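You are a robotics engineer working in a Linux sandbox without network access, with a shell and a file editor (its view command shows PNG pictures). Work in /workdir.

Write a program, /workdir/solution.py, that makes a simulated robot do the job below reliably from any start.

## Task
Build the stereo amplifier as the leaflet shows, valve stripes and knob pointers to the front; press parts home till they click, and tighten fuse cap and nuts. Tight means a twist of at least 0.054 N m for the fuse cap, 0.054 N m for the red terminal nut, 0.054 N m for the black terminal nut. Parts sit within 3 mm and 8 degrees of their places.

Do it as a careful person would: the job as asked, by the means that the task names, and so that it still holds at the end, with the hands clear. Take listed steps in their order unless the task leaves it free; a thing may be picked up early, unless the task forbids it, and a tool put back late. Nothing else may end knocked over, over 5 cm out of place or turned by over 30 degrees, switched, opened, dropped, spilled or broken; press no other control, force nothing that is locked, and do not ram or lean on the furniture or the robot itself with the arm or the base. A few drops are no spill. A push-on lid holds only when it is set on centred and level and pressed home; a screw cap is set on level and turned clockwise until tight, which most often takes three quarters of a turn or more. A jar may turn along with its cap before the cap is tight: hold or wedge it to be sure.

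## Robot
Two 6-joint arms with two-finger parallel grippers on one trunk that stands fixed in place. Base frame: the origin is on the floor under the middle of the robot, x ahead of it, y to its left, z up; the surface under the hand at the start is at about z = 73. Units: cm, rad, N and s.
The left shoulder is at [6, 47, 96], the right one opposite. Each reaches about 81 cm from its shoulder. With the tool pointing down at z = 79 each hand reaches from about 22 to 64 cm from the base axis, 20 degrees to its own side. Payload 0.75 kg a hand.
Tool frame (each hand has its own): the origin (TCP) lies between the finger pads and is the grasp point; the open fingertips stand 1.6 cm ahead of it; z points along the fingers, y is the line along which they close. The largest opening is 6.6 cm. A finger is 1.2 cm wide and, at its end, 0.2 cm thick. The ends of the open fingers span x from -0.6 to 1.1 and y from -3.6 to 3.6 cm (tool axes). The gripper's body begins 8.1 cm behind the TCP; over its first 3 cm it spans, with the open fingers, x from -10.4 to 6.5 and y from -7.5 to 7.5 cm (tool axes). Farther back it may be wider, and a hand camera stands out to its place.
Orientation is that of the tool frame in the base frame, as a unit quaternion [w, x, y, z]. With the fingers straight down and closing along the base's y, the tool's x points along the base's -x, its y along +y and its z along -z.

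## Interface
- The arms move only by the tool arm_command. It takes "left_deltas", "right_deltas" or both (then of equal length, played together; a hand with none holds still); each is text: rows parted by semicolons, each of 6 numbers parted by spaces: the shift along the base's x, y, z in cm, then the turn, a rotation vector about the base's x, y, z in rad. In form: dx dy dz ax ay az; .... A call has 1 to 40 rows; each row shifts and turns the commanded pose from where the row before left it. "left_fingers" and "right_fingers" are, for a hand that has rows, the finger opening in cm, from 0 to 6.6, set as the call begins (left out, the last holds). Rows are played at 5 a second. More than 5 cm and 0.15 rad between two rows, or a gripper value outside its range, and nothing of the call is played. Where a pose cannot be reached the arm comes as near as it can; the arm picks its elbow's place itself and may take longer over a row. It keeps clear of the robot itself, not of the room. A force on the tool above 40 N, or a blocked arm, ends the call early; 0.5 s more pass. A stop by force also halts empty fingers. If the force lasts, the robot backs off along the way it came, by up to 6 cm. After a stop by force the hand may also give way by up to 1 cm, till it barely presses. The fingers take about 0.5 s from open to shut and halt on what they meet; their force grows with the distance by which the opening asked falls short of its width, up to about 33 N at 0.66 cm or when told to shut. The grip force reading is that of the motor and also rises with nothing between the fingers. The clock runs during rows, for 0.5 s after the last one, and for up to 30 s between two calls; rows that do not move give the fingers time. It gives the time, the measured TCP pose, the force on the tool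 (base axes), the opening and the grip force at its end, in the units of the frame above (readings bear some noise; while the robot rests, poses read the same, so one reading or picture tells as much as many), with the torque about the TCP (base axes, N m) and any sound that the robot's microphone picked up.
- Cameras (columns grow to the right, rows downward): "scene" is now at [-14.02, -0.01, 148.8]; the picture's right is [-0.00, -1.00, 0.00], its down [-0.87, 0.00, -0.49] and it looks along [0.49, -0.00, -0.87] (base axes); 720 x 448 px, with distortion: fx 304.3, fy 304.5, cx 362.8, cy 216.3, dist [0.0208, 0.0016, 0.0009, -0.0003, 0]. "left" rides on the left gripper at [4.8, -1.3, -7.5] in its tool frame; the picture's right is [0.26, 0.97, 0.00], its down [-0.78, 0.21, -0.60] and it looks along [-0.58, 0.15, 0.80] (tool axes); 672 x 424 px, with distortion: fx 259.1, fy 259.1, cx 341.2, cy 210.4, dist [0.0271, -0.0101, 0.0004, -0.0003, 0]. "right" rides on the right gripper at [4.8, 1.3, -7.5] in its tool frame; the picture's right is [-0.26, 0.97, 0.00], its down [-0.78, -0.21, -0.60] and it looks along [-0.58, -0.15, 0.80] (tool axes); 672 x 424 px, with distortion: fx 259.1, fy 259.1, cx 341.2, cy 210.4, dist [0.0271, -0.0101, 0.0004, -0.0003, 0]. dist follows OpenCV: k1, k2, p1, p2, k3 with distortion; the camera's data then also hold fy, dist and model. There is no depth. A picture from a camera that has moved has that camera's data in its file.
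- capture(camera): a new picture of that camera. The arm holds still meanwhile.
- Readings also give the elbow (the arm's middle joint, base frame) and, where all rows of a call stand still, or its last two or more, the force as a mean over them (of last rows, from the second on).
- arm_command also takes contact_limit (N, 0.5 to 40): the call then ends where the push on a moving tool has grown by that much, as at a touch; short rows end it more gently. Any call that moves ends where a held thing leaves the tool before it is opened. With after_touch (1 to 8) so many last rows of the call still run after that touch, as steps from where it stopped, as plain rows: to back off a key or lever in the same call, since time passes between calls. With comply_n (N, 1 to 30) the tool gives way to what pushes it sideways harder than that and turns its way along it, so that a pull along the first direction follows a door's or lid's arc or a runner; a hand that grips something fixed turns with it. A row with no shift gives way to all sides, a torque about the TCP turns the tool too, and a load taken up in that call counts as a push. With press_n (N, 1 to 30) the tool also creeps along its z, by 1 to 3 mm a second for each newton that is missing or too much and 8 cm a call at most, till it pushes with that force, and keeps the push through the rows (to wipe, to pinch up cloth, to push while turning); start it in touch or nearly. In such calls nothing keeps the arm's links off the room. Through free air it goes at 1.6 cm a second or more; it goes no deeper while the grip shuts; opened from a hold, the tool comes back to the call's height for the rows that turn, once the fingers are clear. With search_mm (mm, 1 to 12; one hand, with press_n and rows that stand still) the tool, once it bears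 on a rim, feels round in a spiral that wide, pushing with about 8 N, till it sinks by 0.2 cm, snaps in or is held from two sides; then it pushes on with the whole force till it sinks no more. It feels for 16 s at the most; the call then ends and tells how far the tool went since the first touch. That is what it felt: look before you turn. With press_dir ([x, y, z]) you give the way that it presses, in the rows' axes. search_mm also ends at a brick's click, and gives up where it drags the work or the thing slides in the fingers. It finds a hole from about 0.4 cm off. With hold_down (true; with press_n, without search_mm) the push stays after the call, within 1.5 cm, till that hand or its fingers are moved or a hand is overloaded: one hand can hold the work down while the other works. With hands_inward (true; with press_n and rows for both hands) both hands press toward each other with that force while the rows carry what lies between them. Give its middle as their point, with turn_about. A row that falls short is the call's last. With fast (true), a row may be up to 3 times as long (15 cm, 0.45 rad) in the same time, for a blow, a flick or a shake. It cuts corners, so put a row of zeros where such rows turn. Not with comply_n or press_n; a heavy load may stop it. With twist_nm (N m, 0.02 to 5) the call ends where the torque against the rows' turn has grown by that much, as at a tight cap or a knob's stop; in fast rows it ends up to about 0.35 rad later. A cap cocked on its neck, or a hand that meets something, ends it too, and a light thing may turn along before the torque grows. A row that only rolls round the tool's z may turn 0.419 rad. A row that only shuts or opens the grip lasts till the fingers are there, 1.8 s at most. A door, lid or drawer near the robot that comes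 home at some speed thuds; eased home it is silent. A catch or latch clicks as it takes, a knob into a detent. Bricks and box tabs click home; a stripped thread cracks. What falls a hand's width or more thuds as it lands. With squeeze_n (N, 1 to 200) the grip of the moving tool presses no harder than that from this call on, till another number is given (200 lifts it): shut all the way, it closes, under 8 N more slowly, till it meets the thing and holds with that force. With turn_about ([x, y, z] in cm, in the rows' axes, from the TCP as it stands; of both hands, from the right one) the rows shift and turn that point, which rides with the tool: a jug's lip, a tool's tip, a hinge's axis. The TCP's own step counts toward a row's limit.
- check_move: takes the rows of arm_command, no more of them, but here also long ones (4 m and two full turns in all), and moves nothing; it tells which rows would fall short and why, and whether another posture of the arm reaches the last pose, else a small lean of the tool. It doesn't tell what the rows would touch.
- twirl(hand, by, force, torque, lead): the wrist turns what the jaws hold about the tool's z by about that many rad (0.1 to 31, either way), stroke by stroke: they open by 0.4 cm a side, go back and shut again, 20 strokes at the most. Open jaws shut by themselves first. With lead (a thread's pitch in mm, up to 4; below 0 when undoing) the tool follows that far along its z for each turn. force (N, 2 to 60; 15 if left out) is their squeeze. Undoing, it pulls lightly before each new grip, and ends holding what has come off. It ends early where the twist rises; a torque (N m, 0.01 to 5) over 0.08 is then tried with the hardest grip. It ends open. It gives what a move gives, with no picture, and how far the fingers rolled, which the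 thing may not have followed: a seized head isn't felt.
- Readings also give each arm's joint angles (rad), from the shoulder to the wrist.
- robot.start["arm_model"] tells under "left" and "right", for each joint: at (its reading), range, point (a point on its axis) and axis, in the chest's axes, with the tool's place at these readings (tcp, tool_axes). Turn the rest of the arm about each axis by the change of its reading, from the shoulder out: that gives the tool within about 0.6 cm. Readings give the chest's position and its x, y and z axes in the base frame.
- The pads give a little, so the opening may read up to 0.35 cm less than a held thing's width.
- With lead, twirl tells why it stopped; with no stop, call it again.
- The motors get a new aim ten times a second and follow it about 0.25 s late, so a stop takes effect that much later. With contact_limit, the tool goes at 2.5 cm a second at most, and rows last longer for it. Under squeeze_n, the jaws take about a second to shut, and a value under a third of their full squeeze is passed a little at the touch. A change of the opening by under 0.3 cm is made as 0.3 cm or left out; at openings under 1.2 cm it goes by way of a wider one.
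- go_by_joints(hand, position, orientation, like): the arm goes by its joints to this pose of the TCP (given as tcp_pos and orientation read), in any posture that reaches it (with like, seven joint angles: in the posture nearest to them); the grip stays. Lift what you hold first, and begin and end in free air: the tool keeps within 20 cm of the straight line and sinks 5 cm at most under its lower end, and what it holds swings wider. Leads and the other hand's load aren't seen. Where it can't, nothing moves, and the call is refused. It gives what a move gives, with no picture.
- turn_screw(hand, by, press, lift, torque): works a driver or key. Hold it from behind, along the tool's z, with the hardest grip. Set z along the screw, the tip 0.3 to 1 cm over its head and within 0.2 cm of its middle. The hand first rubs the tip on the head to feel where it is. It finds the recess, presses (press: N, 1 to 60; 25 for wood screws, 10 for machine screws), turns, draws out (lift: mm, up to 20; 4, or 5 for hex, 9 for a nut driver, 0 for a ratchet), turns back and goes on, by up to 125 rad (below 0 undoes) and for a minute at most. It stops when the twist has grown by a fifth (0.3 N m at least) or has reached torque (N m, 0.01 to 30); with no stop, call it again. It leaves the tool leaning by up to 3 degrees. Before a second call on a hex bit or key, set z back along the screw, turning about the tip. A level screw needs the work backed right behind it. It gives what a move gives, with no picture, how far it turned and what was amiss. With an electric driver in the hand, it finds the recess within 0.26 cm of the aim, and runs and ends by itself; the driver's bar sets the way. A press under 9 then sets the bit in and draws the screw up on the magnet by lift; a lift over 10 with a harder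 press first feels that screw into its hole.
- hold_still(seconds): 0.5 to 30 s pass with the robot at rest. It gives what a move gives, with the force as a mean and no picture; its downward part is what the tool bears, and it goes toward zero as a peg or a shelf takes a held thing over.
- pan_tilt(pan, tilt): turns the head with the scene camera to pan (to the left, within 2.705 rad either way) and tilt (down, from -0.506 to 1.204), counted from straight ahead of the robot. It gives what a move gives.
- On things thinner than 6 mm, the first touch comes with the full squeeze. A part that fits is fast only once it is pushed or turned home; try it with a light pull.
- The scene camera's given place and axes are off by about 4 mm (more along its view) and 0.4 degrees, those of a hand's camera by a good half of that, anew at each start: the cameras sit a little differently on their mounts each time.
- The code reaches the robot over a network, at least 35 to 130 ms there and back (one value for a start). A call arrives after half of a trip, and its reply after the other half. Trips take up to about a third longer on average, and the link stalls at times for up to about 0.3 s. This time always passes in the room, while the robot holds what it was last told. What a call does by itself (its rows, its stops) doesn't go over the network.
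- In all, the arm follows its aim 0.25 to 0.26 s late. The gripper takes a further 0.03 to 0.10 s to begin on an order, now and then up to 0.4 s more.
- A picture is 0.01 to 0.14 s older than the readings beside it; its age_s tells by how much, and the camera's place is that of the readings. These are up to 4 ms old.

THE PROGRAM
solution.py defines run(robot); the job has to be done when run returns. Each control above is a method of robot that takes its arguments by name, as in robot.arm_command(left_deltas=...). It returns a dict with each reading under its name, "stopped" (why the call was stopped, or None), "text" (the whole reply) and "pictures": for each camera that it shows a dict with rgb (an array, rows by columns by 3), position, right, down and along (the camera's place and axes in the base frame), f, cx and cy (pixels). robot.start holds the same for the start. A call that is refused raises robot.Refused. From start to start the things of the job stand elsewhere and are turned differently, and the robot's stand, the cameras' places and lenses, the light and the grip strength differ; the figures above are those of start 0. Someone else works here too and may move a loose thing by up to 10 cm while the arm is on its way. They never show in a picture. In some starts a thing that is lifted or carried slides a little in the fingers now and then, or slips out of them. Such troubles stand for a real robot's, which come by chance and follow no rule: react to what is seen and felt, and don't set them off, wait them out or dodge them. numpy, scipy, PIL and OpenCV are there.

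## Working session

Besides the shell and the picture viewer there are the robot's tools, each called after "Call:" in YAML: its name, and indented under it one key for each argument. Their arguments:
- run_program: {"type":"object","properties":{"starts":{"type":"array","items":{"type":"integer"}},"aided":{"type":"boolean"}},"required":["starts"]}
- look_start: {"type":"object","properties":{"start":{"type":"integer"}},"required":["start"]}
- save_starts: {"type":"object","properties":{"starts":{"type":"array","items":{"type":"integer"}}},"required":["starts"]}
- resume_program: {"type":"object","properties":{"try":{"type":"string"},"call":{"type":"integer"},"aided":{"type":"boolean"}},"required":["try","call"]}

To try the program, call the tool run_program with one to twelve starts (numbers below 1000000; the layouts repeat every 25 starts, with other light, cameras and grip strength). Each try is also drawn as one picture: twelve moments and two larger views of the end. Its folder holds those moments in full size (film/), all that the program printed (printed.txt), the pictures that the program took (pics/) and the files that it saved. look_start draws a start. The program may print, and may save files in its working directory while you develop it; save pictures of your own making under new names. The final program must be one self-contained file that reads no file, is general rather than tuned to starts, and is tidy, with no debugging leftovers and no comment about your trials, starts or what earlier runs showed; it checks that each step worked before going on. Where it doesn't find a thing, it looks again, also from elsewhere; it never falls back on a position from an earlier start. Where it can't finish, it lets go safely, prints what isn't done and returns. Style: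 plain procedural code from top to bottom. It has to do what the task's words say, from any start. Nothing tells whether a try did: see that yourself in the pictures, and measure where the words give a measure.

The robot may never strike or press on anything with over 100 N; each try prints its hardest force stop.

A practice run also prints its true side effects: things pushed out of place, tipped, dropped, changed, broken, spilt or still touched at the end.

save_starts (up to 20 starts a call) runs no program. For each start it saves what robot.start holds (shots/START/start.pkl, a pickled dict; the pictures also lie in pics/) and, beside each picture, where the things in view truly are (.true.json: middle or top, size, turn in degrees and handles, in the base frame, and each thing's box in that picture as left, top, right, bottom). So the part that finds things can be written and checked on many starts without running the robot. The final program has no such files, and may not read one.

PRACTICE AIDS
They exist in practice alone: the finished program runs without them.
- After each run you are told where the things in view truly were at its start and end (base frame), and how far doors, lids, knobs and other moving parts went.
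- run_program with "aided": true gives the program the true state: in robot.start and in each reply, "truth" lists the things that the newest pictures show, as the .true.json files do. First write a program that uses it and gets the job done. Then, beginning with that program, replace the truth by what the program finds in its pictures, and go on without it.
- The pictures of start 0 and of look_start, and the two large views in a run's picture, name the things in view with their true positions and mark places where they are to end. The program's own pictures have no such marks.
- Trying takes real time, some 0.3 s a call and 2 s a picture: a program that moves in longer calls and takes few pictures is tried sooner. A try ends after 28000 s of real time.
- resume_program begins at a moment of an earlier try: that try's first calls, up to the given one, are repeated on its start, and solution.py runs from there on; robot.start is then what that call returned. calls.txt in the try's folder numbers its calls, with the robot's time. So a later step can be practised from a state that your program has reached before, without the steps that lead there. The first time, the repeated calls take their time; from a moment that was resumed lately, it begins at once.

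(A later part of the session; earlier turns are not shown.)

```bash
cd /workdir && cat src/58*.py src/60*.py src/62*.py
```

```text
# ---------------------------------------------------------------------------
# Finding the loose parts: by their colours first, and then by their edges.
# ---------------------------------------------------------------------------

# The colours that parts are found by, and the middle and spread of the hues that each shows.
TINTS = np.array([[SHINY, (3.1, -0.25, 0), (0.25, 0.25, 0.08)], [BLACK, (2.45, -0.12, -0.04), (0.2, 0.2, 0.08)],
                  [BLUE, (2.75, -2.0, -0.3), (0.25, 0.35, 0.15)], [CREAM, (3.2, 0.15, 0.17), (0.15, 0.2, 0.09)],
                  [RED, (2.75, 1.5, -1.7), (0.25, 0.6, 0.5)], [GREEN, (2.7, -0.7, 2.3), (0.3, 0.5, 0.8)]])
CELL = 3


def tint_map(view):
    """A coarse map of a view: how far off known things are, and how much better each tint fits than they do."""
    pixels = np.mgrid[:view["size"][0]:CELL, :view["size"][1]:CELL].T.astype(float)
    model, shape = joined([WORLD["fixtures"], WORLD["surroundings"]]), pixels.shape[:2]
    first, depth, normal = cast(model, view["pose"][:3, 3], unit(rays(view, pixels.reshape(-1, 2))))
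    expected = shaded(model, first, normal).reshape(*shape, 3)
    depth = depth.reshape(shape) * in_sight(view, pixels)
    seen = sample(cv2.GaussianBlur(view["image"], (0, 0), 1), pixels)
    level = (depth > 0) & (normal[:, 2].reshape(shape) > 0.9) & (expected[..., 0] > 0)
    seen = hues(seen / (np.median(seen[level] / expected[level], 0) if level.any() else 1))
    plain = hues(expected)
    roughness = (ndimage.morphological_gradient(seen[..., 0], 3)
                 - 5 * ndimage.morphological_gradient(plain, (5, 5, 1)).sum(-1))
    gap = seen - plain
    gap[..., 0] = np.abs(gap[..., 0] - gap[..., 0].clip(-0.2, 0.1)) + (roughness - 0.05).clip(0)
    odd = np.linalg.norm(gap / (np.abs(plain) * (0, 0.12, 0.25) + (0.1, 0.15, 0.06)), axis=-1).clip(0, 3)
    odd[expected[..., 0] < 0] = 1.5
    gains = odd[..., None] - np.linalg.norm((seen[..., None, :] - TINTS[:, 1]) / TINTS[:, 2], axis=-1)
    return dict(view, pixels=pixels, depth=depth, gains=(gains / 1.5).clip(-1, 1))


def strike_off(maps, model):
    """Takes what a model covers out of the maps."""
    model = dict(model, half=model["half"] + 0.15)
    for view in maps:
        depth = cast(model, view["pose"][:3, 3], unit(rays(view, view["pixels"].reshape(-1, 2))))[1]
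        depth = depth.reshape(view["depth"].shape)
        covered = depth < view["depth"]
        view["depth"][covered], view["gains"][covered] = depth[covered], view["gains"][covered].clip(-1, 0)


def sighted(view, points):
    """How well a map shows each point, and its row and column there."""
    pixels = project(view, points)
    column, row = np.moveaxis((pixels / CELL + 0.5).astype(int) * in_sight(view, pixels)[..., None], -1, 0)
    distance = np.linalg.norm(points - view["pose"][:3, 3], axis=-1)
    return (distance < view["depth"][row, column]) * (2 - distance / 22).clip(0, 1), row, column


def likeness(maps, points, tints):
    """For each point, how much the maps look like its tint there."""
    total, weights = 0, 0.5
    for view in maps:
        weight, row, column = sighted(view, points)
        total, weights = total + weight * view["gains"][row, column, tints], weights + weight
    return total / weights


def ground_grid(step):
    """Points on the table, the mat, the racks and the chassis."""
    points = np.moveaxis(np.mgrid[-23:21:step, -56:56.1:step, TABLE_LEVEL:0:10][..., 0], 0, -1)
    points = apply(WORLD["bench"], points)
    slabs = chosen(WORLD["fixtures"], (WORLD["fixtures"]["form"] == BOX) & (WORLD["fixtures"]["half"][:, 0] > 1))
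    for centre, turn, half in zip(slabs["centre"], slabs["turn"], slabs["half"]):
        over = np.all(np.abs((points - centre) @ turn)[..., :2] < half[:2], -1)
        points[over, 2] = np.maximum(points[over, 2], centre[2] + half[2])
    return points


def body_points(part):
    """Points that fill a part, and the tint of each."""
    model, side = part["model"], np.linspace(-0.75, 0.75, 3) * part["radius"]
    points = np.array(list(itertools.product(side, side, np.linspace(0.15, part["top"] - 0.15, 5), [0])))
    if part["symmetry"] != 2:
        points = points[points[:, 0] * points[:, 1] == 0]
    inside = np.array([room(chosen(model, [k]), points, 1) < 0.05 for k in range(len(model["form"]))])
    tints = np.argmin(np.linalg.norm(model["colour"][inside.argmax(0), None] - TINTS[:, 0], axis=2), 1)
    return points[inside.any(0), :3], tints[inside.any(0)]


def best_by_colour(part, maps, spot, tilt):
    """Of the poses in which a part rests near a spot with a given tilt, the score and pose of the best."""
    points, tints = body_points(part)
    pose = turned(tilt, Y) @ frame(-part["top"] / 2 * Z)
    spot = spot - height_span(placed(part["model"], pose))[0] * Z
    poses = np.array([frame(spot, rot(yaw * Z)) @ pose
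                      for yaw in (SPINS if np.sin(tilt) > 0.1 or part["symmetry"] == 2 else [0])])
    for step in (0.16 * part["top"] + 0.2, 0.05 * part["top"] + 0.1):
        poses = np.concatenate([shifted(poses, (x * step, y * step, 0)) for x in range(-2, 3) for y in range(-2, 3)])
        scores = likeness(maps, points @ np.swapaxes(poses[:, :3, :3], 1, 2) + poses[:, None, :3, 3], tints)
        scores = np.mean([scores[:, tints == tint].mean(1) for tint in set(tints)], 0)
        poses = poses[np.argsort(-scores)[:8]]
    return scores.max(), poses[0]


def confirmed(part, maps, pose):
    """A part's pose as fitted to the views that show it best, and the share of its edges that they have."""
    points = apply(pose, body_points(part)[0])
    views = sorted(maps, key=lambda view: -sighted(view, points)[0].sum())[:4]
    return fit_pose(chosen(part["model"], ~marks_of(part)), views, joined([WORLD["fixtures"], parts_model()]),
                    pose, frame(middle_of(part, pose)), RESTING_SPREAD)


def likeliest_pose(part, maps, ground):
    """Where a part that is not in a rack most likely rests, or None."""
    points, tints = body_points(part)
    hope = likeness(maps, ground + min(part["radius"], 1.4) * Z, tints.max())
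    hope = ndimage.uniform_filter(hope, 1 + 2 * int(1.4 * part["radius"] * np.mean(tints == tints.max())))
    model, found = obstacles(), [(0.6, None)]
    for _ in range(4):
        spot = ground.reshape(-1, 3)[np.argmax(hope)]
        if hope.max() < -0.2:
            break
        hope[np.linalg.norm(ground - spot, axis=2) < 1 + part["top"] / 2] = -1
        near = sorted(maps, key=lambda view: -sighted(view, spot + points)[0].sum())[:6]
        guesses = [best_by_colour(part, near, spot, tilt)
                   for tilt in ((0.4, np.pi / 2) if part["symmetry"] == 2 else (0, np.pi / 2, np.pi))]
        for colour, guess in guesses:
            if colour > max(0, max(score for score, _ in guesses) - 0.25):
                pose, match = confirmed(part, maps, guess)
                sunk = room(model, np.column_stack([apply(pose, points), np.zeros(len(points))]), 1) < -0.2
                found.append((match + 0.7 * colour - 2 * sunk.mean(), pose))
                log("candidate", part, pose, match, found[-1][0])
    return max(found, key=lambda one: one[0])[1]


def find_parts(maps):
    """Finds all the parts that are not yet fitted anew."""
    WORLD["parts"] = [part for part in WORLD["parts"] if part["fitted"]]
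    strike_off(maps, parts_model())
    ground = ground_grid(0.5)
    by_size = sorted(STEPS, key=lambda step: -KINDS[step[0]]["radius"] * KINDS[step[0]]["top"])
    for name, hole in RACK_HOLES + [(name, None) for name, _ in by_size]:
        if sum(part["name"] == name for part in WORLD["parts"]) == sum(step[0] == name for step in STEPS):
            continue
        part = new_part(name, None)
        if hole:
            pose, match = confirmed(part, maps, on_bench(hole))
            log("candidate", part, pose, match, 0)
            if match > 0.4 and np.linalg.norm(difference(pose, on_bench(hole))[:5]) < 0.6:
                part["pose"] = pose
        else:
            part["pose"] = likeliest_pose(part, maps, ground)
        if part["pose"] is not None:
            WORLD["parts"].append(part)
            strike_off(maps, placed(part["model"], part["pose"]))
# ---------------------------------------------------------------------------
# Choosing grasps. A part that no hand can take straight to its seat is set down
# on the way, turned or within the other hand's reach, and taken anew.
# ---------------------------------------------------------------------------

PITCHES = np.radians([0, 180] + [side * angle for side in (1, -1)
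                                 for angle in (15, 25, 35, 45, 53, 60, 68, 90, 115, 127, 135, 150)])
# Gaps between an open finger and the part, and how unwelcome each is.
FINGER_GAPS = ((0.55, 0.0), (0.3, 1.0))
TRANSFER_COST = 3.0


def pinch_point(part):
    """The point of the tool at which it pinches a part."""
    return FINGERTIP - Z * min(0.1 + 0.3 * part["radius"], 0.7)


def grasp_table(rows, point):
    """From rows of height, turn, width and cost: the tool's poses in a part's frame, by row and spin."""
    tools = [[frame(height * Z, rot(spin * Z) @ turn @ DOWN) for spin in SPINS] for height, turn, _, _ in rows]
    return {"tool": np.array(tools) @ frame(-point),
            "width": np.array([row[2] for row in rows]), "cost": np.array([row[3] for row in rows])}


def grasps(part):
    """The ways to take a part: by its sides, or for want of room by its ends."""
    rows = [(height, rot(pitch * Y), 2 * part["radius"], 0.8 * rank)
            for rank, height in enumerate(part["grips"]) for pitch in PITCHES]
    length = part["top"] - part["foot"]
    if part["symmetry"] == 2:
        shallow = [(height, turn, width, cost + 1.5) for height, turn, width, cost in rows]
        return joined([grasp_table(rows, pinch_point(part)), grasp_table(shallow, FINGERTIP + 0.9 * Z)])
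    if length < WIDE_OPEN - 0.7:
        rows += [(part["top"] - length / 2, rot(side * np.pi / 2 * X), length, 4.0) for side in (-1, 1)]
    return grasp_table(rows, pinch_point(part))


def posture_cost(q):
    cost = 2.0 * np.exp(-np.minimum(q - JOINT_LOW, JOINT_HIGH - q) / 0.22).sum(-1)
    return np.nan_to_num(cost + 0.03 * np.abs(q[..., 5]) + 0.1 * np.abs(q[..., 3]), nan=np.inf)


def hand_room(model, tools, openings):
    balls = SHUT_HAND + np.minimum(openings, WIDE_OPEN)[:, None, None] * HAND_SPREAD
    return room(model, moved_balls(tools, balls), 1.0).min(-1, initial=1.0)


def grasp_costs(part, pose, table, model, rise=2.0, roll=0.05, gaps=FINGER_GAPS):
    """For each hand and grasp, how awkward it is; infinite if it is out of reach or the hand has no room."""
    tools = pose @ table["tool"]
    costs = np.full((2,) + tools.shape[:2], np.inf, np.float32)
    worth = (np.abs(tools[..., 2, 1]) < roll) & (tools[..., 2, 2] < -0.3) & np.isfinite(table["cost"])[:, None]
    if part["symmetry"] == 2:
        worth &= np.arange(len(SPINS)) % 6 == 0
    for k, hand in enumerate(SIDE):
        low, high = (joints_for(hand, frame(z * Z) @ tools[worth], 0.1) for z in (0, rise))
        costs[k][worth] = (posture_cost(low) + posture_cost(high)) / 2
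    worth &= np.isfinite(costs).any(0)
    tools, rows = tools[worth], np.nonzero(worth)[0]
    crowding = np.inf
    for gap, extra in gaps:
        spare = hand_room(model, tools, table["width"][rows] + 2 * gap)
        crowding = np.minimum(crowding, np.where(spare > -0.05, extra + 3 * np.exp(-spare.clip(-0.1) / 0.2), np.inf))
    costs[:, worth] += crowding + table["cost"][rows] + 1.5 * (1 + tools[:, 2, 2]) + 8 * tools[:, 2, 1] ** 2
    return costs


def free_spots(part, model):
    """Well spread places on the mat, in the bench's frame, where there is room for a part."""
    edge = 1.5 + part["top"] / 2
    spots = np.mgrid[MAT_X[0] + edge:4, MAT_Y[0] + edge:MAT_Y[1] - edge].reshape(2, -1).T
    points = apply(WORLD["bench"], np.column_stack([spots, np.full(len(spots), MAT_LEVEL + 0.8)]))
    spare = room(model, np.column_stack([points, np.full(len(points), part["radius"])]), 6)
    spare -= 0.005 * np.abs(points[:, 1])
    found = []
    while spare.max() > 0.8 and len(found) < 16:
        found.append(spots[np.argmax(spare)])
        spare[np.linalg.norm(spots - found[-1], axis=1) < 5.5] = 0
    return found


def resting_places(part, model, lying):
    """Free places to stand a part in, or to lay it down in."""
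    model = chosen(model, model["centre"][:, 2] > TABLE_HEIGHT + 1.05)
    if lying:
        places = [on_bench((x, y, MAT_LEVEL + part["radius"]), rot(yaw * Z) @ rot(np.pi / 2 * Y))
                  @ frame(-part["top"] / 2 * Z) for x, y in free_spots(part, model) for yaw in SPINS[::2]]
        body = np.array([(0, side * part["radius"], z, 0.5) for side in (-1, 0, 1)
                         for z in np.linspace(part["foot"], part["top"], 5)])
        return [pose for pose in places if room(model, moved_balls(pose, body), 1).min() > 0]
    holes = [on_bench(hole) for name, hole in RACK_HOLES if name == part["name"]]
    if holes or part["foot"] < -0.1:
        return [pose for pose in holes if room(parts_model(part), np.r_[pose[:3, 3] + Z, 1][None], 1) > 0]
    return [on_bench((x, y, MAT_LEVEL)) for x, y in free_spots(part, model)]


def ways_round(costs, count):
    """For each grasp, its least cost over so many equal turns of the part about its axis."""
    return np.tile(costs.reshape(*costs.shape[:2], count, -1).min(2), count)


def plan_transfer(part, seat, model, whim=0.0):
    """The first move on the best way to a seat: its hand, its grasp and where it puts the part; or None.
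    Without a seat, the part is just moved aside. Some whim varies the choice after a failure."""
    table, count = grasps(part), part["symmetry"]
    here = grasp_costs(part, part["pose"], table, model, roll=0.55)
    if np.isinf(here.min()):
        return None
    here += WORLD["dice"].uniform(0, whim, here.shape[:2])[..., None]
    direct = [] if seat is None else [(seat, grasp_costs(part, seat, table, model, part["rise"] + 1.5))]
    onward = ways_round(direct[0][1], count) if direct else np.zeros_like(here)
    usual = (table["cost"] == 0) | (here.min((0, 2)) < here.min() + 0.7)
    usual |= bool(direct) & (onward.min((0, 2)) < onward.min() + 0.7)
    at_rest = dict(table, cost=np.where(usual, table["cost"], np.inf))
    options, rests = direct, []
    for lying in (False, True):
        best = min([(here + ways_round(costs, count)).min() for _, costs in options], default=np.inf)
        if best < here.min() + onward.min() + TRANSFER_COST + (2 * lying if count == 2 else 6 * lying):
            break
        for pose in resting_places(part, model if direct else obstacles(), lying):
            costs = grasp_costs(part, pose, at_rest, model, gaps=FINGER_GAPS[:1]) + 0.5 * lying
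            rests += [(pose @ turned(SPINS[k], Z), np.roll(costs, -k, 2))
                      for k in range(0, len(SPINS) // count, 6 if count == 2 else 2)]
        for _ in range(2):
            options = direct + [(pose, costs + TRANSFER_COST + (costs + onward).min()) for pose, costs in rests]
            onward = ways_round(np.min([onward] + [costs for _, costs in options], 0), count)
    totals = [(here + ways_round(costs, count)).min() for _, costs in options]
    if np.isinf(min(totals, default=np.inf)):
        return None
    place, costs = options[np.argmin(totals)]
    k, row, spin = np.unravel_index(np.argmin(here + ways_round(costs, count)), here.shape)
    turns = np.arange(0, len(SPINS), len(SPINS) // count)
    turn = turns[np.argmin(costs[k, row, (spin + turns) % len(SPINS)])]
    return {"hand": list(SIDE)[k], "grasp": table["tool"][row, spin], "width": table["width"][row],
            "place": place @ turned(SPINS[turn], Z), "last": place is seat, "cost": min(totals)}
# ---------------------------------------------------------------------------
# Looking at a part closely, where it rests and in the hand.
# ---------------------------------------------------------------------------

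# How far a part may shift and turn in the fingers, about the tool's axes.
GRIP_SPREAD = np.array([0.25, 0.06, 0.25, 0.03, 0.12, 0.03])


def axis_points(part, shares):
    return apply(part_pose(part), np.outer(shares, Z * part["top"]))


def look_closely(part, views):
    """One more view of a resting part, from a new direction that tells which way round it is."""
    target = middle_of(part)
    distance = 7 + part["top"] + 1.5 * part["radius"]
    eyes = eyes_around(target, (distance, distance + 5), (20, 35, 50, 70))
    ways = unit(eyes - target)
    local = ways @ part["pose"][:3, :3]
    telling = -local[:, 0] if part["name"].endswith("valve") else np.abs(local[:, 2])
    costs = (0.2 * np.linalg.norm(eyes - target, axis=1) - 2.5 * np.minimum(telling, 0.8)
             - 4 * share_seen(obstacles(part), axis_points(part, (0.1, 0.5, 1)), eyes))
    for view in views:
        costs += 3 * np.exp(-np.sum((ways - unit(view["pose"][:3, 3] - target)) ** 2, 1) / 0.4)
    for hand in sorted(SIDE, key=lambda hand: np.linalg.norm(shoulder(hand) - target)):
        go_home(OTHER[hand])
        view = look_from(hand, target, eyes, costs)
        if view:
            return [view]
    return []


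def inspect(part):
    """Finds out just how a part rests. Tells whether it is where it was thought to be."""
    views = look_closely(part, [])
    for _ in range(4 if views else 0):
        views += look_closely(part, views)
        pose, match, margin = resting_pose(part, views)
        log("inspect", part, pose, views, match, margin)
        if match < 0.35:
            return False
        part["pose"] = pose
        if margin > 15:
            break
    return bool(views)


def watch(part):
    """A view of a held part's foot from the free hand, across the holding hand's line of sight."""
    hand, target = part["hand"], part_pose(part)[:3, 3]
    balls = moved_balls(true_tool(hand), SHUT_HAND + ARMS[hand]["opening"] * HAND_SPREAD)
    model = joined([obstacles(part)] + [solid(BALL, ball[:3], [ball[3]] * 3, SHINY) for ball in balls])
    eyes = eyes_around(target, (11, 14, 18, 23), (12, 22, 35, 50))
    own = unit((true_tool(hand) @ camera_mount(hand))[:3, 3] - target)
    points = np.vstack([axis_points(part, (0, 0.25, 0.5)), target + part["radius"] * np.array([X, Y, -X, -Y])])
    costs = (0.2 * np.linalg.norm(eyes - target, axis=1) + 2 * (unit(eyes - target) @ own) ** 2
             - 6 * share_seen(model, points, eyes))
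    return look_from(OTHER[hand], target + 0.2 * part["top"] * Z, eyes, costs)


def measure_in_hand(part, views, pitches=(0,), spread=GRIP_SPREAD):
    """Fits a held part's pose to views taken where the hand now is. Tells whether they show the part."""
    tool = true_tool(part["hand"])
    pivot, others = tool @ frame(pinch_point(part)), joined([WORLD["fixtures"], parts_model(part)])
    pose, match = max((fit_pose(part["model"], views, others, stepped(part_pose(part), pivot, np.r_[0, 0, 0, pitch * Y]),
                                pivot, spread) for pitch in pitches), key=lambda fit: fit[1])
    log("held", part, pose, views, match)
    if match > 0.25:
        part["pose"] = inverse(tool) @ pose
    return match > 0.25
```

```bash
cd /workdir && cat src/65*.py src/67*.py; cat dev/main19.py | tail -n 130
```

```text
# ---------------------------------------------------------------------------
# Taking, placing and pressing parts.
# ---------------------------------------------------------------------------

def loose_opening(part):
    return min(2 * (part["radius"] + FINGER_GAP), WIDE_OPEN)


def grips(hand, part):
    return -0.45 < ARMS[hand]["opening"] - 2 * part["radius"] < 0.35 and ARMS[hand]["opening"] > 0.25


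def clearing_height(part, tool):
    """How far a tool must rise for its fingertips to be above a part."""
    model = placed(part["model"], part_pose(part))
    top = np.max(model["centre"][:, 2] + np.einsum("nj,nj->n", np.abs(model["turn"][:, 2]), model["half"]))
    return max(top - apply(tool, FINGERTIP)[2], 0) + 0.8


def come_down(hand, goal, height):
    """Brings the tool straight down until it is the given height over a goal pose."""
    heights = np.linspace(true_tool(hand)[2, 3] - goal[2, 3], height, 3)[1:]
    path = joints_for(hand, np.array([shifted(goal, z * Z) for z in heights]), 0)
    return np.isfinite(path).all() and not drive(hand, list(path), pace=0.3, rest=2)["cut short"]


def pick_up(part, hand, grasp):
    """Takes a part, after a last look that it is still there. Tells whether the hand holds it."""
    arm, point = ARMS[hand], pinch_point(part)
    height = max(clearing_height(part, part["pose"] @ grasp), 2.2)
    above = joints_for(hand, shifted(part["pose"] @ grasp, height * Z))
    if not (go_home(OTHER[hand]) and travel(hand, above, loose_opening(part))):
        return False
    views = [take_view(hand)]
    pose, match = fit_pose(part["model"], views, joined([WORLD["fixtures"], parts_model(part)]), part["pose"],
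                           frame(middle_of(part)), np.array([0.15, 0.15, 0.03, 0.003, 0.003, 0.03]))
    log("before", part, pose, views, match)
    if match < 0.2:
        return False
    part["pose"] = pose
    come_down(hand, pose @ grasp, 1.2)
    miss = lower(hand, point, apply(pose @ grasp, point))
    if np.linalg.norm(miss) < 0.5:
        command(hand, [STILL] * 4, fingers=0, squeeze_n=200)
    log("grip", miss, arm["opening"])
    if not grips(hand, part):
        command(hand, [STILL] * 2, fingers=loose_opening(part))
        lift(hand, height)
        return False
    part.update(pose=inverse(grasp), hand=hand)
    arm["load"] = part
    lift(hand, 4.0)
    return True


def push_down(hand, point, goal, force):
    """Aims the joints so that a point of the tool, kept over its place in a goal pose, pushes straight down."""
    arm = ARMS[hand]
    q = joints_for(hand, shifted(goal, Z * height_over(hand, point, goal)), -0.1)
    lead = arm["slack"].mean(0) - GIVE * point_slopes(hand, point)[:, 2] * force / 100
    lead[1] += np.ptp(arm["slack"][:, 1]) / 2 * (force > 0)
    play(hand, [(arm["q"] if np.isnan(q[0]) or not force else q) + lead], pace=0.2, rest=1)
    log("push", hand, point, goal, force)


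def height_over(hand, point, goal):
    return apply(true_tool(hand), point)[2] - apply(goal, point)[2]


def offset_from(hand, point, goal):
    return (apply(true_tool(hand), point) - apply(goal, point)) * (1, 1, 0)


def sink(hand, point, goal):
    """Lowers a point of the tool straight down till it bears on something. Gives its height over a goal pose."""
    start, height = true_tool(hand), height_over(hand, point, goal)
    for _ in range(30):
        shift_aim(hand, [-0.4 * offset_from(hand, point, start) - (0.2 if height < 2 else 0.4) * Z])
        before, height = height, height_over(hand, point, goal)
        log("sink", hand, point, goal, bearing(hand))
        if height < -0.4 or bearing(hand) > TOUCH + 20 * max(before - height, 0):
            break
    return height


def feel_for_hole(hand, point, goal):
    """Slides a point that bears on a rim round in growing circles, until it sinks. Tells whether it did."""
    rim, swing, spot = height_over(hand, point, goal), 0.15, np.zeros(3)
    for k in range(24):
        offset = offset_from(hand, point, goal)
        swing = np.clip(swing + 0.5 * (0.1 + 0.007 * k - np.linalg.norm(offset)), 0.1, 0.7)
        arc = np.array([spot] + [rot((3 * k + i) * np.pi / 4 * Z) @ X * swing for i in range(3)])
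        shift_aim(hand, np.diff(arc, axis=0) + (0.04 * (bearing(hand) - TOUCH - 1) * Z - 0.3 * offset) / 3)
        spot = arc[-1]
        log("search", hand, point, goal, bearing(hand))
        if height_over(hand, point, goal) < rim - 0.17:
            return True
    return False


def press_home(hand, point, goal, forces):
    """Pushes harder and harder until something clicks, or the tool is past its goal. Tells whether it clicked."""
    clicks = WORLD["clicks"]
    for force in forces:
        if WORLD["clicks"] > clicks or height_over(hand, point, goal) < -0.7 or bearing(hand) > 33:
            break
        push_down(hand, point, goal, force)
    push_down(hand, point, goal, 0)
    return WORLD["clicks"] > clicks


def let_go(part):
    hand = part["hand"]
    part.update(pose=part_pose(part), hand=None)
    ARMS[hand]["load"] = None
    command(hand, [STILL] * 3, fingers=loose_opening(part))
    lift(hand, clearing_height(part, true_tool(hand)) + 0.5)


def hover(part, place, height):
    """Joint readings at which a held part stands over a place."""
    return joints_for(part["hand"], shifted(place, height * Z) @ inverse(part["pose"]), 0)


def put(part, place, rise):
    """Lowers a held part onto a place that it enters by the given rise. Tells whether it went in."""
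    hand = part["hand"]
    measure_in_hand(part, [take_view(hand)], (-0.3, 0, 0.3))
    if not travel(hand, hover(part, place, rise + 1.5)):
        return False
    watched = rise and watch(part)
    measure_in_hand(part, [take_view(hand)] + ([watched] if watched else []))
    for attempt in range(3):
        q = hover(part, place, rise + 0.8)
        if np.isnan(q[0]) or not grips(hand, part):
            return False
        drive(hand, [q], pace=0.4, rest=2)
        lower(hand, apply(part["pose"], part["foot"] * Z), apply(place, part["foot"] * Z), (rise + 0.4,), 0.15)
        if watched:
            measure_in_hand(part, [take_view(hand), take_view(OTHER[hand])], spread=0.6 * GRIP_SPREAD)
        point = apply(part["pose"], part["foot"] * Z)
        lower(hand, point, apply(place, part["foot"] * Z), (rise + 0.2,), 0.04)
        log("hover", hand, point, place @ inverse(part["pose"]), 0)
        if sink(hand, point, place @ inverse(part["pose"])) < max(min(rise - 0.3, 0.7), 0.3):
            return True
        lift(hand, 1.0)
    return False


def press_on_top(part):
    """Presses a seated part home with the fingertips on its top. Tells whether it clicked."""
    domed = part["name"].endswith(("valve", "jewel"))
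    opening = part["radius"] * (0.8 if domed else 0.9)
    top = dict(part, radius=opening / 2 - FINGER_GAP, grip=part["top"], symmetry=24)
    tools = part["pose"] @ grasps(top) @ frame(pinch_point(top) - FINGERTIP)
    costs = grasp_costs(top, tools, obstacles(part)) + 6 * (1 + tools[..., 2, 2])
    k, pitch, spin = np.unravel_index(np.argmin(costs), costs.shape)
    hand, goal = list(SIDE)[k], tools[pitch, spin]
    if np.isinf(costs.min()) or not (go_home(OTHER[hand]) and travel(hand, joints_for(hand, shifted(goal, 2.5 * Z)), opening)):
        return False
    log("top", hand, np.degrees(PITCHES[pitch]))
    come_down(hand, goal, 1.2)
    lower(hand, FINGERTIP, apply(goal, FINGERTIP))
    sink(hand, FINGERTIP, goal)
    clicked = press_home(hand, FINGERTIP, shifted(goal, -0.5 * Z), (8, 16, 22, 27, 31, 34, 37, 40))
    lift(hand, 3.0)
    return clicked
def screw_down(part):
    table, point = part["pose"] @ grasps(part), pinch_point(part)
    costs = grasp_costs(part, table, obstacles(part)) + 10 * (1 + table[..., 2, 2])
    lengths = (3, 5, 8, 12, 16, 20)
    runs = np.array([np.max([np.roll(costs, k, 2) for k in range(length + 1)], 0) + 20 / length for length in lengths])
    for flat in np.argsort(runs, axis=None)[:np.isfinite(runs).sum()]:
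        n, k, pitch, spin = np.unravel_index(flat, runs.shape)
        hand, tools = list(SIDE)[k], table[pitch, spin - np.arange(lengths[n] + 1)]
        path = joints_for(hand, tools)
        if np.abs(np.diff(path, axis=0)).max() < 0.6:
            break
    else:
        return False
    log("screw", hand, np.degrees(PITCHES[pitch]), lengths[n])
    height = clearing_height(part, tools[0])
    if not (go_home(OTHER[hand]) and travel(hand, joints_for(hand, shifted(tools[0], height * Z)), loose_opening(part))):
        return False
    lower(hand, point, apply(tools[0], point), stairs(height), 0.08)
    for stroke in range(1 + 72 // lengths[n]):
        command(hand, [STILL] * 5, fingers=0, squeeze_n=20)
        twists = []
        for i in range(1, len(path), 2):
            reply = drive(hand, list(path[i:i + 2]))
            twists.append(-np.array(reply[hand + "_torque"]) @ tool_pose(hand, ARMS[hand]["q"])[:3, 2])
            if twists[-1] > 0.16:
                break
        log("stroke", np.array(twists), apply(true_tool(hand), point) - apply(tools[0], point), ARMS[hand]["opening"], ARMS[hand]["force"])
        command(hand, [STILL] * 2, fingers=loose_opening(part))
        if twists[-1] > 0.16:
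            break
        drive(hand, list(path[-2::-1]), rest=1)
        lower(hand, point, apply(tools[0], point), (0,), 0.1)
    lift(hand, height + 1)
    return twists[-1] > 0.16
import sys; sys.path.insert(0,'/workdir/dev')
from e import *
import traceback
rng=np.random.default_rng(start_no())
def put(part,place,rise):
    hand=part['hand'];arm=ARMS[hand];R=WORLD['robot']
    measure_in_hand(part,[take_view(hand)],(-0.3,0,0.3))
    if not travel(hand,hover(part,place,rise+2.2)): return False
    watched=rise and watch(part)
    measure_in_hand(part,[take_view(hand)]+([watched] if watched else []))
    for attempt in range(7):
        if not grips(hand,part) or not come_down(hand,place@inverse(part['pose']),rise+1.1): return False
        before=part['pose']
        if watched: measure_in_hand(part,[take_view(hand),take_view(OTHER[hand])],spread=GRIP_SPREAD)
        point=apply(part['pose'],part['foot']*Z);goal=place@inverse(part['pose'])
        off=rot(rng.uniform(0,6.3)*Z)@X*(.15 if attempt<4 and rise else 0);goal=shifted(goal,off)
        lower(hand,point,apply(goal,point)+(rise-.1)*Z)
        log('hover',hand,point,goal,bearing(hand))
        h0=height=sink(hand,point,goal);n=R.n;mode='direct'
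        if not rise: return True
        if height>rise-.25:
            if attempt%2 and attempt<4:
                mode='builtin';push_down(hand,point,goal,8);a=arm['aim']-arm['q']
                r=command(hand,[STILL]*5,press_n=6,press_dir=[0,0,-1],search_mm=5)
                if not r['cut short']: arm['aim']=arm['q']+a
                log('search',hand,point,goal,bearing(hand));height=height_over(hand,point,goal)
            else:
                mode='own'
                for i in range(2):
                    if not feel_for_hole(hand,point,goal): break
                    height=sink(hand,point,goal)
                    if height<rise-.25: break
        n=R.n-n;before=part['pose']
        if watched: measure_in_hand(part,[take_view(hand),take_view(OTHER[hand])],(-.15,0,.15))
        P=part_pose(part)
        print('  RESULT',mode,n,'h0 %.1f h %.1f of %.1f'%(h0*10,height*10,rise*10),'seen',f1((apply(P,part['foot']*Z)-apply(place,part['foot']*Z))*10),'tilt %.1f'%np.degrees(np.arccos(P[2,2])),'turn',f1(np.degrees(difference(part['pose'],before)[3:])))
        if attempt>=3 and height<rise-.25: return True
        push_down(hand,point,goal,0);lift(hand,rise+2.2-height,rest=2)
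    return False
def step(name,seat):
    R=WORLD['robot'];seat=on_bench(seat)
    c=[p for p in WORLD['parts'] if p['name']==name and not p['fitted']]
    if not c: return
    part=min(c,key=lambda p:np.linalg.norm(p['pose'][:3,3]-seat[:3,3]))
    for i in range(3):
        if not inspect(part): return
        move=plan_transfer(part,seat)
        if not move: print('  no plan');return
        h=move['hand'];print('  plan',h,'%.0f'%pitch_of(move['grasp']),move['last'],'%.1f'%move['cost'])
        if not pick_up(part,h,move['grasp']): print('  pick failed');continue
        ok=put(part,move['place'],part['rise'] if move['last'] or 'rack' in part['rests'] else 0)
        point,goal=apply(part['pose'],part['foot']*Z),move['place']@inverse(part['pose'])
        if not ok:
            print('  PUT FAILED');sink(h,point,goal)
        clicked=press_home(h,point,goal,(8,14,19,24,28,32,36,40) if ok and move['last'] and part['fastening']=='click' else (3,))
        let_go(part)
        if move['last']: break
    else: return
    part['fitted']=True
    take_view(OTHER[h]);print('  clicked',clicked,truth_line(part))
    if not ok: return
    part['pose']=move['place']
    if part['fastening']=='click' and not clicked: print('  clicked on top',press_on_top(part));look_closely(part,[]);print('  ',truth_line(part))
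def run(robot):
    R=begin(robot)
    for k in (0,2,6,8,10,12,17):
        name,seat=STEPS[k]
        print('==',name,R.n,'t',R.t,'cpu %.0f'%time.process_time())
        try: step(name,seat)
        except Exception: traceback.print_exc(file=sys.stdout)
        for h in SIDE:
            if ARMS[h]['load']: let_go(ARMS[h]['load'])
    for h in SIDE: go_home(h)
```

```bash
cd /workdir && cat dev/e.py dev/x.py dev/L.py dev/t.py dev/sub.py; echo ------; cat dev/main16.py
```

```text
from x import *
from t import *
def start_no(): return int(os.getcwd().split('start')[-1].split('_')[0])
def f1(a,n=1): return '['+' '.join(('%.'+str(n)+'f')%v for v in np.ravel(a))+']'
def log(tag,*a):
    R=WORLD['robot']
    if tag in ('inspect','held','before','seated'):
        part,pose,views=a[:3];d=difference(pose,part_pose(part))
        R.note('fit',dict(tag=tag,name=part['name'],pose=pose,guess=part_pose(part),views=[v['n'] for v in views],match=a[3],index=[p is part for p in WORLD['parts']].index(True)))
        print(' ',R.n,tag,[v['n'] for v in views],f1([v['match'] for v in views],2),'d',f1(d[:3]*10),f1(np.degrees(d[3:]),0),f1(a[3:],2))
    elif tag in ('sink','push','hover','search'):
        h,p,goal,f=a;T=true_tool(h)
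        print('   ',R.n,tag,f1((apply(T,p)-apply(goal,p))*10),f1(np.degrees(difference(T,goal)[3:])),'%.0f'%f,'F',f1(ARMS[h]['force'],0))
    else: print(' ',R.n,tag,*[f1(x,2) if isinstance(x,np.ndarray) else '%.2f'%x if isinstance(x,float) else x for x in a])
L.log=log
def truth_line(part):
    R=WORLD['robot'];c=[x for x in R.truth or [] if x['name']==part['name']]
    if not c: return 'no truth'
    t=min(c,key=lambda x:np.linalg.norm(x['centre']-middle_of(part)-WORLD['off']));return f"TRUE {f1(t['centre']-WORLD['bench'][:3,3]+WORLD['off'])} yaw {t['yaw']} tilt {t['tilt']} z {f1(np.array(t['foot_top_z'])-79.2)}"
def begin(robot):
    """calibration, survey, and parts from the truth"""
    sys.stdout=open('out.txt','w',1);R=Rec(robot);s=start_no()%25
    set_up_arms(R);find_bench();off=WORLD['off']=WORLD['bench'][:3,3]-stand(s)
    T=truth_of(s);WORLD['parts']=[new_part(x['name'],shifted(true_pose(x),off)) for x in T]
    calibrate_arms();views=survey_views(20,(60,75));R.note('survey',[v['n'] for v in views])
    if s==5: R.all_truth.append(dict(name='pilot lamp jewel',centre=[44.8,-39.4,73.9],yaw=-29,tilt=90))
    for x in R.all_truth:
        if x['name'] not in [t['name'] for t in T]: T.append(x);WORLD['parts'].append(new_part(x['name'],shifted(true_pose(x),off)))
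    for p in WORLD['parts']:
        if p['name'] in ('fuse cap','output transformer','pilot lamp jewel','black terminal nut') and p['pose'][2,2]<.99:
            m=middle_of(p);V=sorted([v for v in views if in_sight(v,project(v,m))],key=lambda v:np.linalg.norm(v['pose'][:3,3]-m))[:3];oth=joined([WORLD['fixtures'],parts_model(p)])
            if V: p['pose']=max([fit_pose(chosen(p['model'],[0]),V,oth,stepped(p['pose'],frame(m),np.r_[0,0,0,0,0,a]),frame(m),RESTING_SPREAD) for a in np.arange(0,3.1 if p['symmetry']>2 else 1.5,.5)],key=lambda a:a[1])[0]
    print('parts',len(WORLD['parts']));return R
import os
os.environ['OMP_NUM_THREADS']='1';os.environ['OPENBLAS_NUM_THREADS']='1'
import L
from L import *
cv2.setNumThreads(1)
DOWN=np.diag([-1.,1,-1])
def rv(*a): return rot(np.radians(a))
class Rec:
    """records every call; pictures are kept as PNG bytes"""
    def __init__(s,robot):
        s.robot=robot; s.start=robot.start; s.Refused=robot.Refused; s.n=0; s.f=open('log.pkl','wb'); s.put('start',{},robot.start); s.truth=robot.start.get('truth'); s.all_truth=[]
    def put(s,name,k,r):
        r=dict(r); r['pictures']={c:dict(p,rgb=cv2.imencode('.png',p['rgb'],[16,1])[1]) for c,p in r.get('pictures',{}).items()}
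        pickle.dump((s.n,name,k,r),s.f); s.f.flush()
    def note(s,name,data): pickle.dump((s.n,name,data,{}),s.f); s.f.flush()
    def __getattr__(s,name):
        def f(**k):
            r=getattr(s.robot,name)(**k); s.n+=1; s.put(name,k,r); s.last=r; s.t=r.get('t') or s.__dict__.get('t',0)
            if r.get('truth'): s.truth=r['truth'];s.all_truth+=r['truth']
            x=[l for l in r['text'].split('\n') if not l.startswith(('left_','right_','t:','chest','head','left joints','right joints','taken','stops so far'))]
            if x: print(f'   [{s.n}]',x)
            return r
        return f
_take=L.take_view
def take_view(h):
    v=_take(h);R=WORLD['robot'];v['n']=R.n
    R.note('v',dict(pose=v['pose'],hand=h,match=v['match'],bench=WORLD['bench'],chassis=WORLD['chassis'],arms={k:{x:a[x] for x in ('q','opening','errors','stated mount','local error')} for k,a in ARMS.items()},
        parts=[(p['name'],p['pose'],p['hand'],p['fitted']) for p in WORLD['parts']]))
    return v
L.take_view=take_view
import glob,pickle,sys,os,time
for _f in sorted(glob.glob('/workdir/src/[0-8]*.py')): exec(compile(open(_f).read(),_f,'exec'))
np.set_printoptions(precision=3,suppress=True,linewidth=170)
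def rpose(r,h):
    q=r[h+'_orientation']
    return frame(r[h+'_tcp_pos'],Rotation.from_quat([q[1],q[2],q[3],q[0]]).as_matrix())
def rq(r,h): return np.delete(r[h+'_joint angles'],2)
def cpose(c):
    u,_,v=np.linalg.svd(np.column_stack([c['right'],c['down'],c['along']])); return frame(c['position'],u@v)
def grid(im,x0,y0,sc,step=50):
    im=cv2.resize(im,None,fx=sc,fy=sc,interpolation=cv2.INTER_CUBIC)
    for x in range(0,800,step):
        u=int((x-x0+.5)*sc); cv2.line(im,(u,0),(u,8),(0,255,255),1); cv2.putText(im,str(x),(u+2,18),0,.4,(0,255,255))
        for y in range(0,500,step): cv2.drawMarker(im,(u,int((y-y0+.5)*sc)),(0,255,255),0,4)
    for y in range(0,500,step):
        v=int((y-y0+.5)*sc); cv2.putText(im,str(y),(2,v+4),0,.4,(0,255,255))
    return im
def fq(r,h):
    q0=rq(r,h);q=q0.copy()
    T,P,A=arm_chain(h,q);J=np.c_[np.cross(A,T[:3,3]-P),A].T;Je=(np.cross(A,P[2]-P)*(np.arange(6)<2)[:,None]).T
    w=1/np.repeat([.004,.0006,.0005,.0005,.004],3)
    b=np.r_[difference(rpose(r,h),T),np.zeros(6),r[h+'_elbow']-P[2]];M=np.vstack([J,np.eye(6),Je])
    d=np.linalg.lstsq(M*w[:,None],b*w,rcond=None)[0]
    return q+d
exec(open('/workdir/dev/old.py').read())
def readlog(d):
    d=glob.glob(f'/workdir/runs/{d}')[0];out=[]
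    with open(d+'/log.pkl','rb') as f:
        while True:
            try: out.append(pickle.load(f))
            except Exception: return out
def pic(e):
    p=list(e[3]['pictures'].values())[0];return dict(p,rgb=cv2.imdecode(p['rgb'],1))
def tri(pairs):
    A=np.zeros((3,3));b=np.zeros(3)
    for v,p in pairs:
        d=unit(rays(v,p));M=np.eye(3)-np.outer(d,d);A+=M;b+=M@v['pose'][:3,3]
    return np.linalg.solve(A,b)
def draw(v,points,sc=2,col=(255,0,255),im=None):
    if im is None: im=cv2.resize(v['image'].clip(0,255).astype('uint8')[:,:,::-1],None,fx=sc,fy=sc,interpolation=cv2.INTER_CUBIC)
    for p in project(v,points): cv2.circle(im,tuple(((p+.5)*sc*16-8).astype(int)),12,col,-1,cv2.LINE_AA,4)
    return im
def montage(ims,cols,out='/tmp/m.png'):
    H=max(i.shape[0] for i in ims);W=max(i.shape[1] for i in ims)
    ims=[cv2.copyMakeBorder(np.ascontiguousarray(i),0,H-i.shape[0],0,W-i.shape[1],0) for i in ims]
    cols=min(cols,len(ims))
    while len(ims)%cols: ims.append(ims[0]*0)
    cv2.imwrite(out,np.vstack([np.hstack(ims[i:i+cols]) for i in range(0,len(ims),cols)]))
def restore(d):
    WORLD['bench']=d['bench'];WORLD['parts']=[];WORLD['dice']=np.random.default_rng(0);place_chassis(d.get('chassis',d['bench']));WORLD['surroundings']=surroundings_model()
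    for h in SIDE: ARMS[h]=dict({'local error':np.eye(4)},load=None,**d['arms'][h])
    WORLD['parts']=[dict(new_part(n,p),hand=h,fitted=f) for n,p,h,f in d['parts']]
    for p in WORLD['parts']:
        if p['hand']: ARMS[p['hand']]['load']=p
def views_of(run,want=None):
    """{call number: view}; restores the world of the last one"""
    log=readlog(run);out={}
    for a,e in zip(log,log[1:]):
        if e[1]=='v' and (want is None or e[0] in want):
            v=make_view(pic(a));d=e[2];restore(d);h=d['hand']
            v.update(hand=h,pose=camera_slopes(h,ARMS[h]['q'])[0]);mark_robot(v)
            v.update(pose=d['pose'],match=d['match'],state=d,n=e[0],truth=a[3].get('truth'),q=ARMS[h]['q']);out[e[0]]=v
    return out
def crop(v,c,r,size=300,points=None,gain=1,label=None,up=Z):
    """an upright, centred crop of radius r cm round the point c"""
    eye=v['pose'][:3,3];z=unit(c-eye);x=unit(np.cross(z,up));d=np.linalg.norm(c-eye)
    w=dict(pose=frame(eye,np.c_[x,np.cross(z,x),z]),f=np.ones(2)*size/2/r*d,centre=np.ones(2)*(size-1)/2)
    g=np.mgrid[:size,:size].T.astype(float);m=project(v,eye+10*rays(w,g)).astype('f4')
    im=cv2.remap(v['image'],m,None,cv2.INTER_CUBIC).clip(0,255)
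    im=np.ascontiguousarray((255*(im/255)**(1/gain)).astype('uint8')[:,:,::-1])
    for P,col in zip(points or [],((255,0,255),(0,255,0),(0,255,255))):
        for p in project(w,P): cv2.circle(im,tuple((p*16).astype(int)),8,col,-1,cv2.LINE_AA,4)
    cv2.putText(im,str(v.get('n','') if label is None else label),(2,12),0,.4,(0,255,255));return im
def closeups(name):
    C=[c for c in pickle.load(open('/tmp/close.pkl','rb')) if any(n in c['name'] for n in name.split('|'))]
    for c in C:
        for v in c['views']: v['image']=v['image'].astype('f4')
    return C
"""worlds from the truth files"""
from L import *
import json
def stand(s):
    t=truth_of(s);f=[x for x in t if x['name']=='cartridge fuse'][0]['centre'];return np.array([f[0]-7.3,f[1]+35.5,79.2])
def truth_of(s):
    t={}
    for f in glob.glob(f'/workdir/shots/{s}/pics/*.true.json'):
        for x in json.load(open(f))['things']: t[(x['name'],tuple(x['centre']))]=x
    return list(t.values())
def true_pose(x,flip=0):
    k=KINDS[x['name']];R=rot(np.radians(x['yaw']+90)*Z)
    if x['tilt']>5: R=rot(np.radians(x['yaw']+90+180*flip)*Z)@rot(np.radians(x['tilt'] if x['name']!='output transformer' or x['tilt']<40 else 90)*Y)
    return frame(x['centre'],R)@frame(-Z*(k['top']+k['foot'])/2)
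def set_bench(c):
    WORLD['bench']=frame(c);place_chassis(WORLD['bench']);WORLD['surroundings']=surroundings_model()
def world(s,flip=0):
    import types
    set_up_arms(types.SimpleNamespace(start=pickle.load(open(f'/workdir/shots/{s}/start.pkl','rb'))))
    set_bench(stand(s));WORLD['parts']=[new_part(x['name'],true_pose(x,flip)) for x in truth_of(s)]
def pitch_of(g): return np.degrees(np.arctan2(g[2,0],-g[2,2]))
if __name__=='__main__':
  for s in map(int,sys.argv[1:]):
    world(s,s%2);o=[];t=time.time()
    for name,seat in STEPS:
        c=[(plan_transfer(p,on_bench(seat)),p) for p in WORLD['parts'] if p['name']==name and not p['fitted']]
        if not c: continue
        pl,p=min(c,key=lambda a:a[0]['cost'] if a[0] else 1e9);w=name.split()[-1][:5]+(':%.0f'%pl['cost'] if pl else ':NONE')
        for i in range(5):
            if not pl: break
            w+=' %s%.0f'%(pl['hand'][0].upper(),pitch_of(pl['grasp']));p['pose']=pl['place']
            if pl['last']: break
            pl=plan_transfer(p,on_bench(seat))
        p.update(pose=on_bench(seat),fitted=True);o.append(w)
    print(s,stand(s)[0],'%.0fs'%(time.time()-t),' | '.join(o))
def sub(f,a,b,n=1):
    f='/workdir/src/'+f if '/' not in f else f
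    import glob;f=glob.glob(f+'*')[0]
    s=open(f).read();assert a in s,(f,a);open(f,'w').write(s.replace(a,b) if n==0 else s.replace(a,b,n))
def fn(f,name,text):
    """replaces a whole function"""
    import glob,re;f=glob.glob('/workdir/src/'+f+'*')[0];s=open(f).read()
    i=s.index('def '+name+'(');m=re.search(r'\n\n\n\S',s[i:]);j=i+m.start()+3 if m else len(s)
    open(f,'w').write((s[:i]+(text.strip('\n')+'\n\n\n' if text else '')+s[j:]).rstrip('\n')+'\n')
------
import sys; sys.path.insert(0,'/workdir/dev')
from e import *
import traceback
rng=np.random.default_rng(start_no())
def put(part,place,rise):
    hand=part['hand'];arm=ARMS[hand]
    measure_in_hand(part,[take_view(hand)],(-0.3,0,0.3))
    if not travel(hand,hover(part,place,rise+1.5)): return False
    watched=watch(part)
    measure_in_hand(part,[take_view(hand)]+([watched] if watched else []))
    for attempt in range(3):
        q=hover(part,place,rise+0.8)
        if np.isnan(q[0]) or not grips(hand,part): return False
        drive(hand,[q],pace=0.4,rest=2)
        if watched: measure_in_hand(part,[take_view(hand),take_view(OTHER[hand])],spread=0.6*GRIP_SPREAD)
        point=apply(part['pose'],part['foot']*Z);goal=place@inverse(part['pose'])
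        off=rot(rng.uniform(0,6.3)*Z)@X*(.2 if attempt==0 else 0)
        lower(hand,point,apply(place,part['foot']*Z)+off,(rise+.4,rise+0.2,),0.08)
        log('hover',hand,point,goal,0)
        r=command(hand,[STILL]*5,press_n=8,press_dir=[0,0,-1],search_mm=5)
        log('search',hand,point,goal,r['t'])
        command(hand,[STILL]*3);log('search',hand,point,goal,0)
        arm.update(aim=arm['q'],slack=usual_slack(hand,arm['q']),heading=np.zeros(6))
        if watched: measure_in_hand(part,[take_view(hand),take_view(OTHER[hand])],spread=0.6*GRIP_SPREAD)
        if height_over(hand,point,goal)<rise-.25 or ('small' in part['name'] and attempt): return True
        lift(hand,2.0,rest=2)
    return False
def screw_down(part):
    table, point = part["pose"] @ grasps(part), pinch_point(part)
    costs = grasp_costs(part, table, obstacles(part)) + 10 * (1 + table[..., 2, 2])
    lengths = (3, 5, 8, 12, 16, 20)
    runs = np.array([np.max([np.roll(costs, k, 2) for k in range(length + 1)], 0) + 60 / length for length in lengths])
    for flat in np.argsort(runs, axis=None)[:np.isfinite(runs).sum()]:
        n, k, pitch, spin = np.unravel_index(flat, runs.shape)
        hand, tools = list(SIDE)[k], table[pitch, spin - np.arange(lengths[n] + 1)]
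        path = joints_for(hand, tools)
        if np.abs(np.diff(path, axis=0)).max() < 0.6: break
    else: return False
    log("screw", hand, np.degrees(PITCHES[pitch]), lengths[n])
    height = clearing_height(part, tools[0])
    if not (go_home(OTHER[hand]) and travel(hand, joints_for(hand, shifted(tools[0], height * Z)), loose_opening(part))): return False
    lower(hand, point, apply(tools[0], point), stairs(height), 0.08);tight=0
    for stroke in range(1 + 24*13 // lengths[n]):
        command(hand, [STILL] * 5, fingers=0, squeeze_n=(12,6,12,25)[tight])
        reply = drive(hand, list(path[1:] if not tight else path[1:4]),**({} if tight else dict(twist_nm=.1)))
        log("stroke", -np.array(reply[hand + "_torque"]) @ tool_pose(hand, ARMS[hand]["q"])[:3, 2],float(ARMS[hand]['q'][5]-path[0][5]), apply(true_tool(hand), point) - apply(tools[0], point), ARMS[hand]["opening"], ARMS[hand]["force"])
        command(hand, [STILL] * 2, fingers=loose_opening(part))
        k=np.argmin(np.abs(path-ARMS[hand]['q']).sum(1))
        if reply['stopped'] or tight: tight+=1
        if tight==4: break
        drive(hand, list(path[max(k-1,0)::-1]), rest=1)
        lower(hand, point, apply(tools[0], point), (0,), 0.1)
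    lift(hand, height + 1)
    return tight
def step(name,seat):
    R=WORLD['robot'];seat=on_bench(seat)
    c=[p for p in WORLD['parts'] if p['name']==name and not p['fitted'] and (p['pose'][2,2]>.9 or 'jewel' in name or 'capa' in name)]
    if not c: return
    part=min(c,key=lambda p:np.linalg.norm(p['pose'][:3,3]-seat[:3,3]))
    for i in range(3):
        if not inspect(part): return
        move=plan_transfer(part,seat)
        if not move: print('  no plan');return
        h=move['hand'];print('  plan',h,'%.0f'%pitch_of(move['grasp']),move['last'],'%.1f'%move['cost'])
        if not pick_up(part,h,move['grasp']): print('  pick failed');continue
        ok=put(part,move['place'],part['rise']) if move['last'] or 'rack' in part['rests'] else L.put(part,move['place'],0)
        point,goal=apply(part['pose'],part['foot']*Z),move['place']@inverse(part['pose'])
        if not ok:
            print('  PUT FAILED');sink(h,point,goal)
        clicked=press_home(h,point,goal,(12,17,22,26,30) if ok and move['last'] and part['fastening']=='click' else (3,))
        let_go(part)
        if move['last']: break
    else: return
    part['fitted']=True
    take_view(OTHER[h]);print('  clicked',clicked,truth_line(part))
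    if not ok: return
    part['pose']=move['place']
    if part['fastening']=='click' and not clicked: print('  clicked on top',press_on_top(part));look_closely(part,[]);print('  ',truth_line(part))
    if part['fastening']=='screw': print('  screwed',screw_down(part));look_closely(part,[]);print('  ',truth_line(part))
def run(robot):
    R=begin(robot)
    for h in SIDE:
        T=tool_pose(h,home_joints(h)+[.1,0,0,0,0,0]);q=Rotation.from_matrix(T[:3,:3]).as_quat()
        r=R.go_by_joints(hand=h,position=T[:3,3].tolist(),orientation=np.roll(q,1).tolist());note_readings(r);print('gbj',(ARMS[h]['q']-home_joints(h))*1e3)
        ARMS[h]['aim']=home_joints(h)+[.1,0,0,0,0,0]
    for k in (0,11,9,15,12,2,3):
        name,seat=STEPS[k]
        print('==',name,R.n,'t',R.t,'cpu %.0f'%time.process_time())
        try: step(name,seat)
        except Exception: traceback.print_exc(file=sys.stdout)
        for h in SIDE:
            if ARMS[h]['load']: let_go(ARMS[h]['load'])
    for h in SIDE: go_home(h)
```

```bash
cd /workdir && ls runs | tr '\n' ' '; for d in runs/016*; do echo $d; grep -A22 " screw " $d/out.txt | cut -c1-200 | head -50; done | head -120
```

```text
002_start1 003_start0 004_start1 004_start2 004_start3 005_start0 005_start12 005_start4 006_start4 007_start12 007_start4 008_start0 008_start4 009_start12 009_start18 009_start5 009_start9 010_start0 010_start12 010_start19 010_start4 011_start12 012_start12 013_start5 014_start12 014_start19 014_start5 015_start5 016_start1 016_start2 016_start3 016_start6 016_start7 016_start8 017_start5 018_start1 018_start2 018_start5 019_start10 019_start11 019_start13 019_start14 019_start15 019_start16 019_start17 019_start18 019_start9 runs/016_start1
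runs/016_start2
runs/016_start3
  301 screw left 0.00 20
  screwed False
   TRUE [-1.8 15.0 2.1] yaw -113.0 tilt 0 z [1.3 2.9]
runs/016_start6
  268 screw left 0.00 20
  screwed False
   TRUE [0.9 15.1 0.8] yaw 96.0 tilt 90 z [-0.4 2.0]
runs/016_start7
runs/016_start8
  386 screw left 0.00 20
  393 stroke 0.04 -5.20 [0.49 -0.21 0.99] 1.66 [8.30 -6.80 -3.30]
   [401] ['stopped in row 3 (left hand): the held thing left the tool; the commanded pose is now the measured one']
  401 stroke -0.01 -0.30 [0.42 -0.43 1.25] 0.00 [0.20 -0.20 -0.30]
   [407] ['stopped in row 6 (left hand): the held thing left the tool; the commanded pose is now the measured one']
  407 stroke -0.05 -0.79 [0.27 -0.21 0.71] 0.00 [-4.60 3.50 -1.60]
   [413] ['stopped in row 4 (left hand): the held thing left the tool; the commanded pose is now the measured one']
  413 stroke -0.03 -0.47 [0.47 -0.38 1.25] 0.00 [0.30 0.00 0.30]
  420 stroke 0.06 -0.79 [-0.03 0.00 0.05] 0.43 [-12.20 9.00 -2.20]
  screwed 4
   TRUE [3.2 12.7 0.8] yaw -105.0 tilt 90 z [-0.4 2.0]
```

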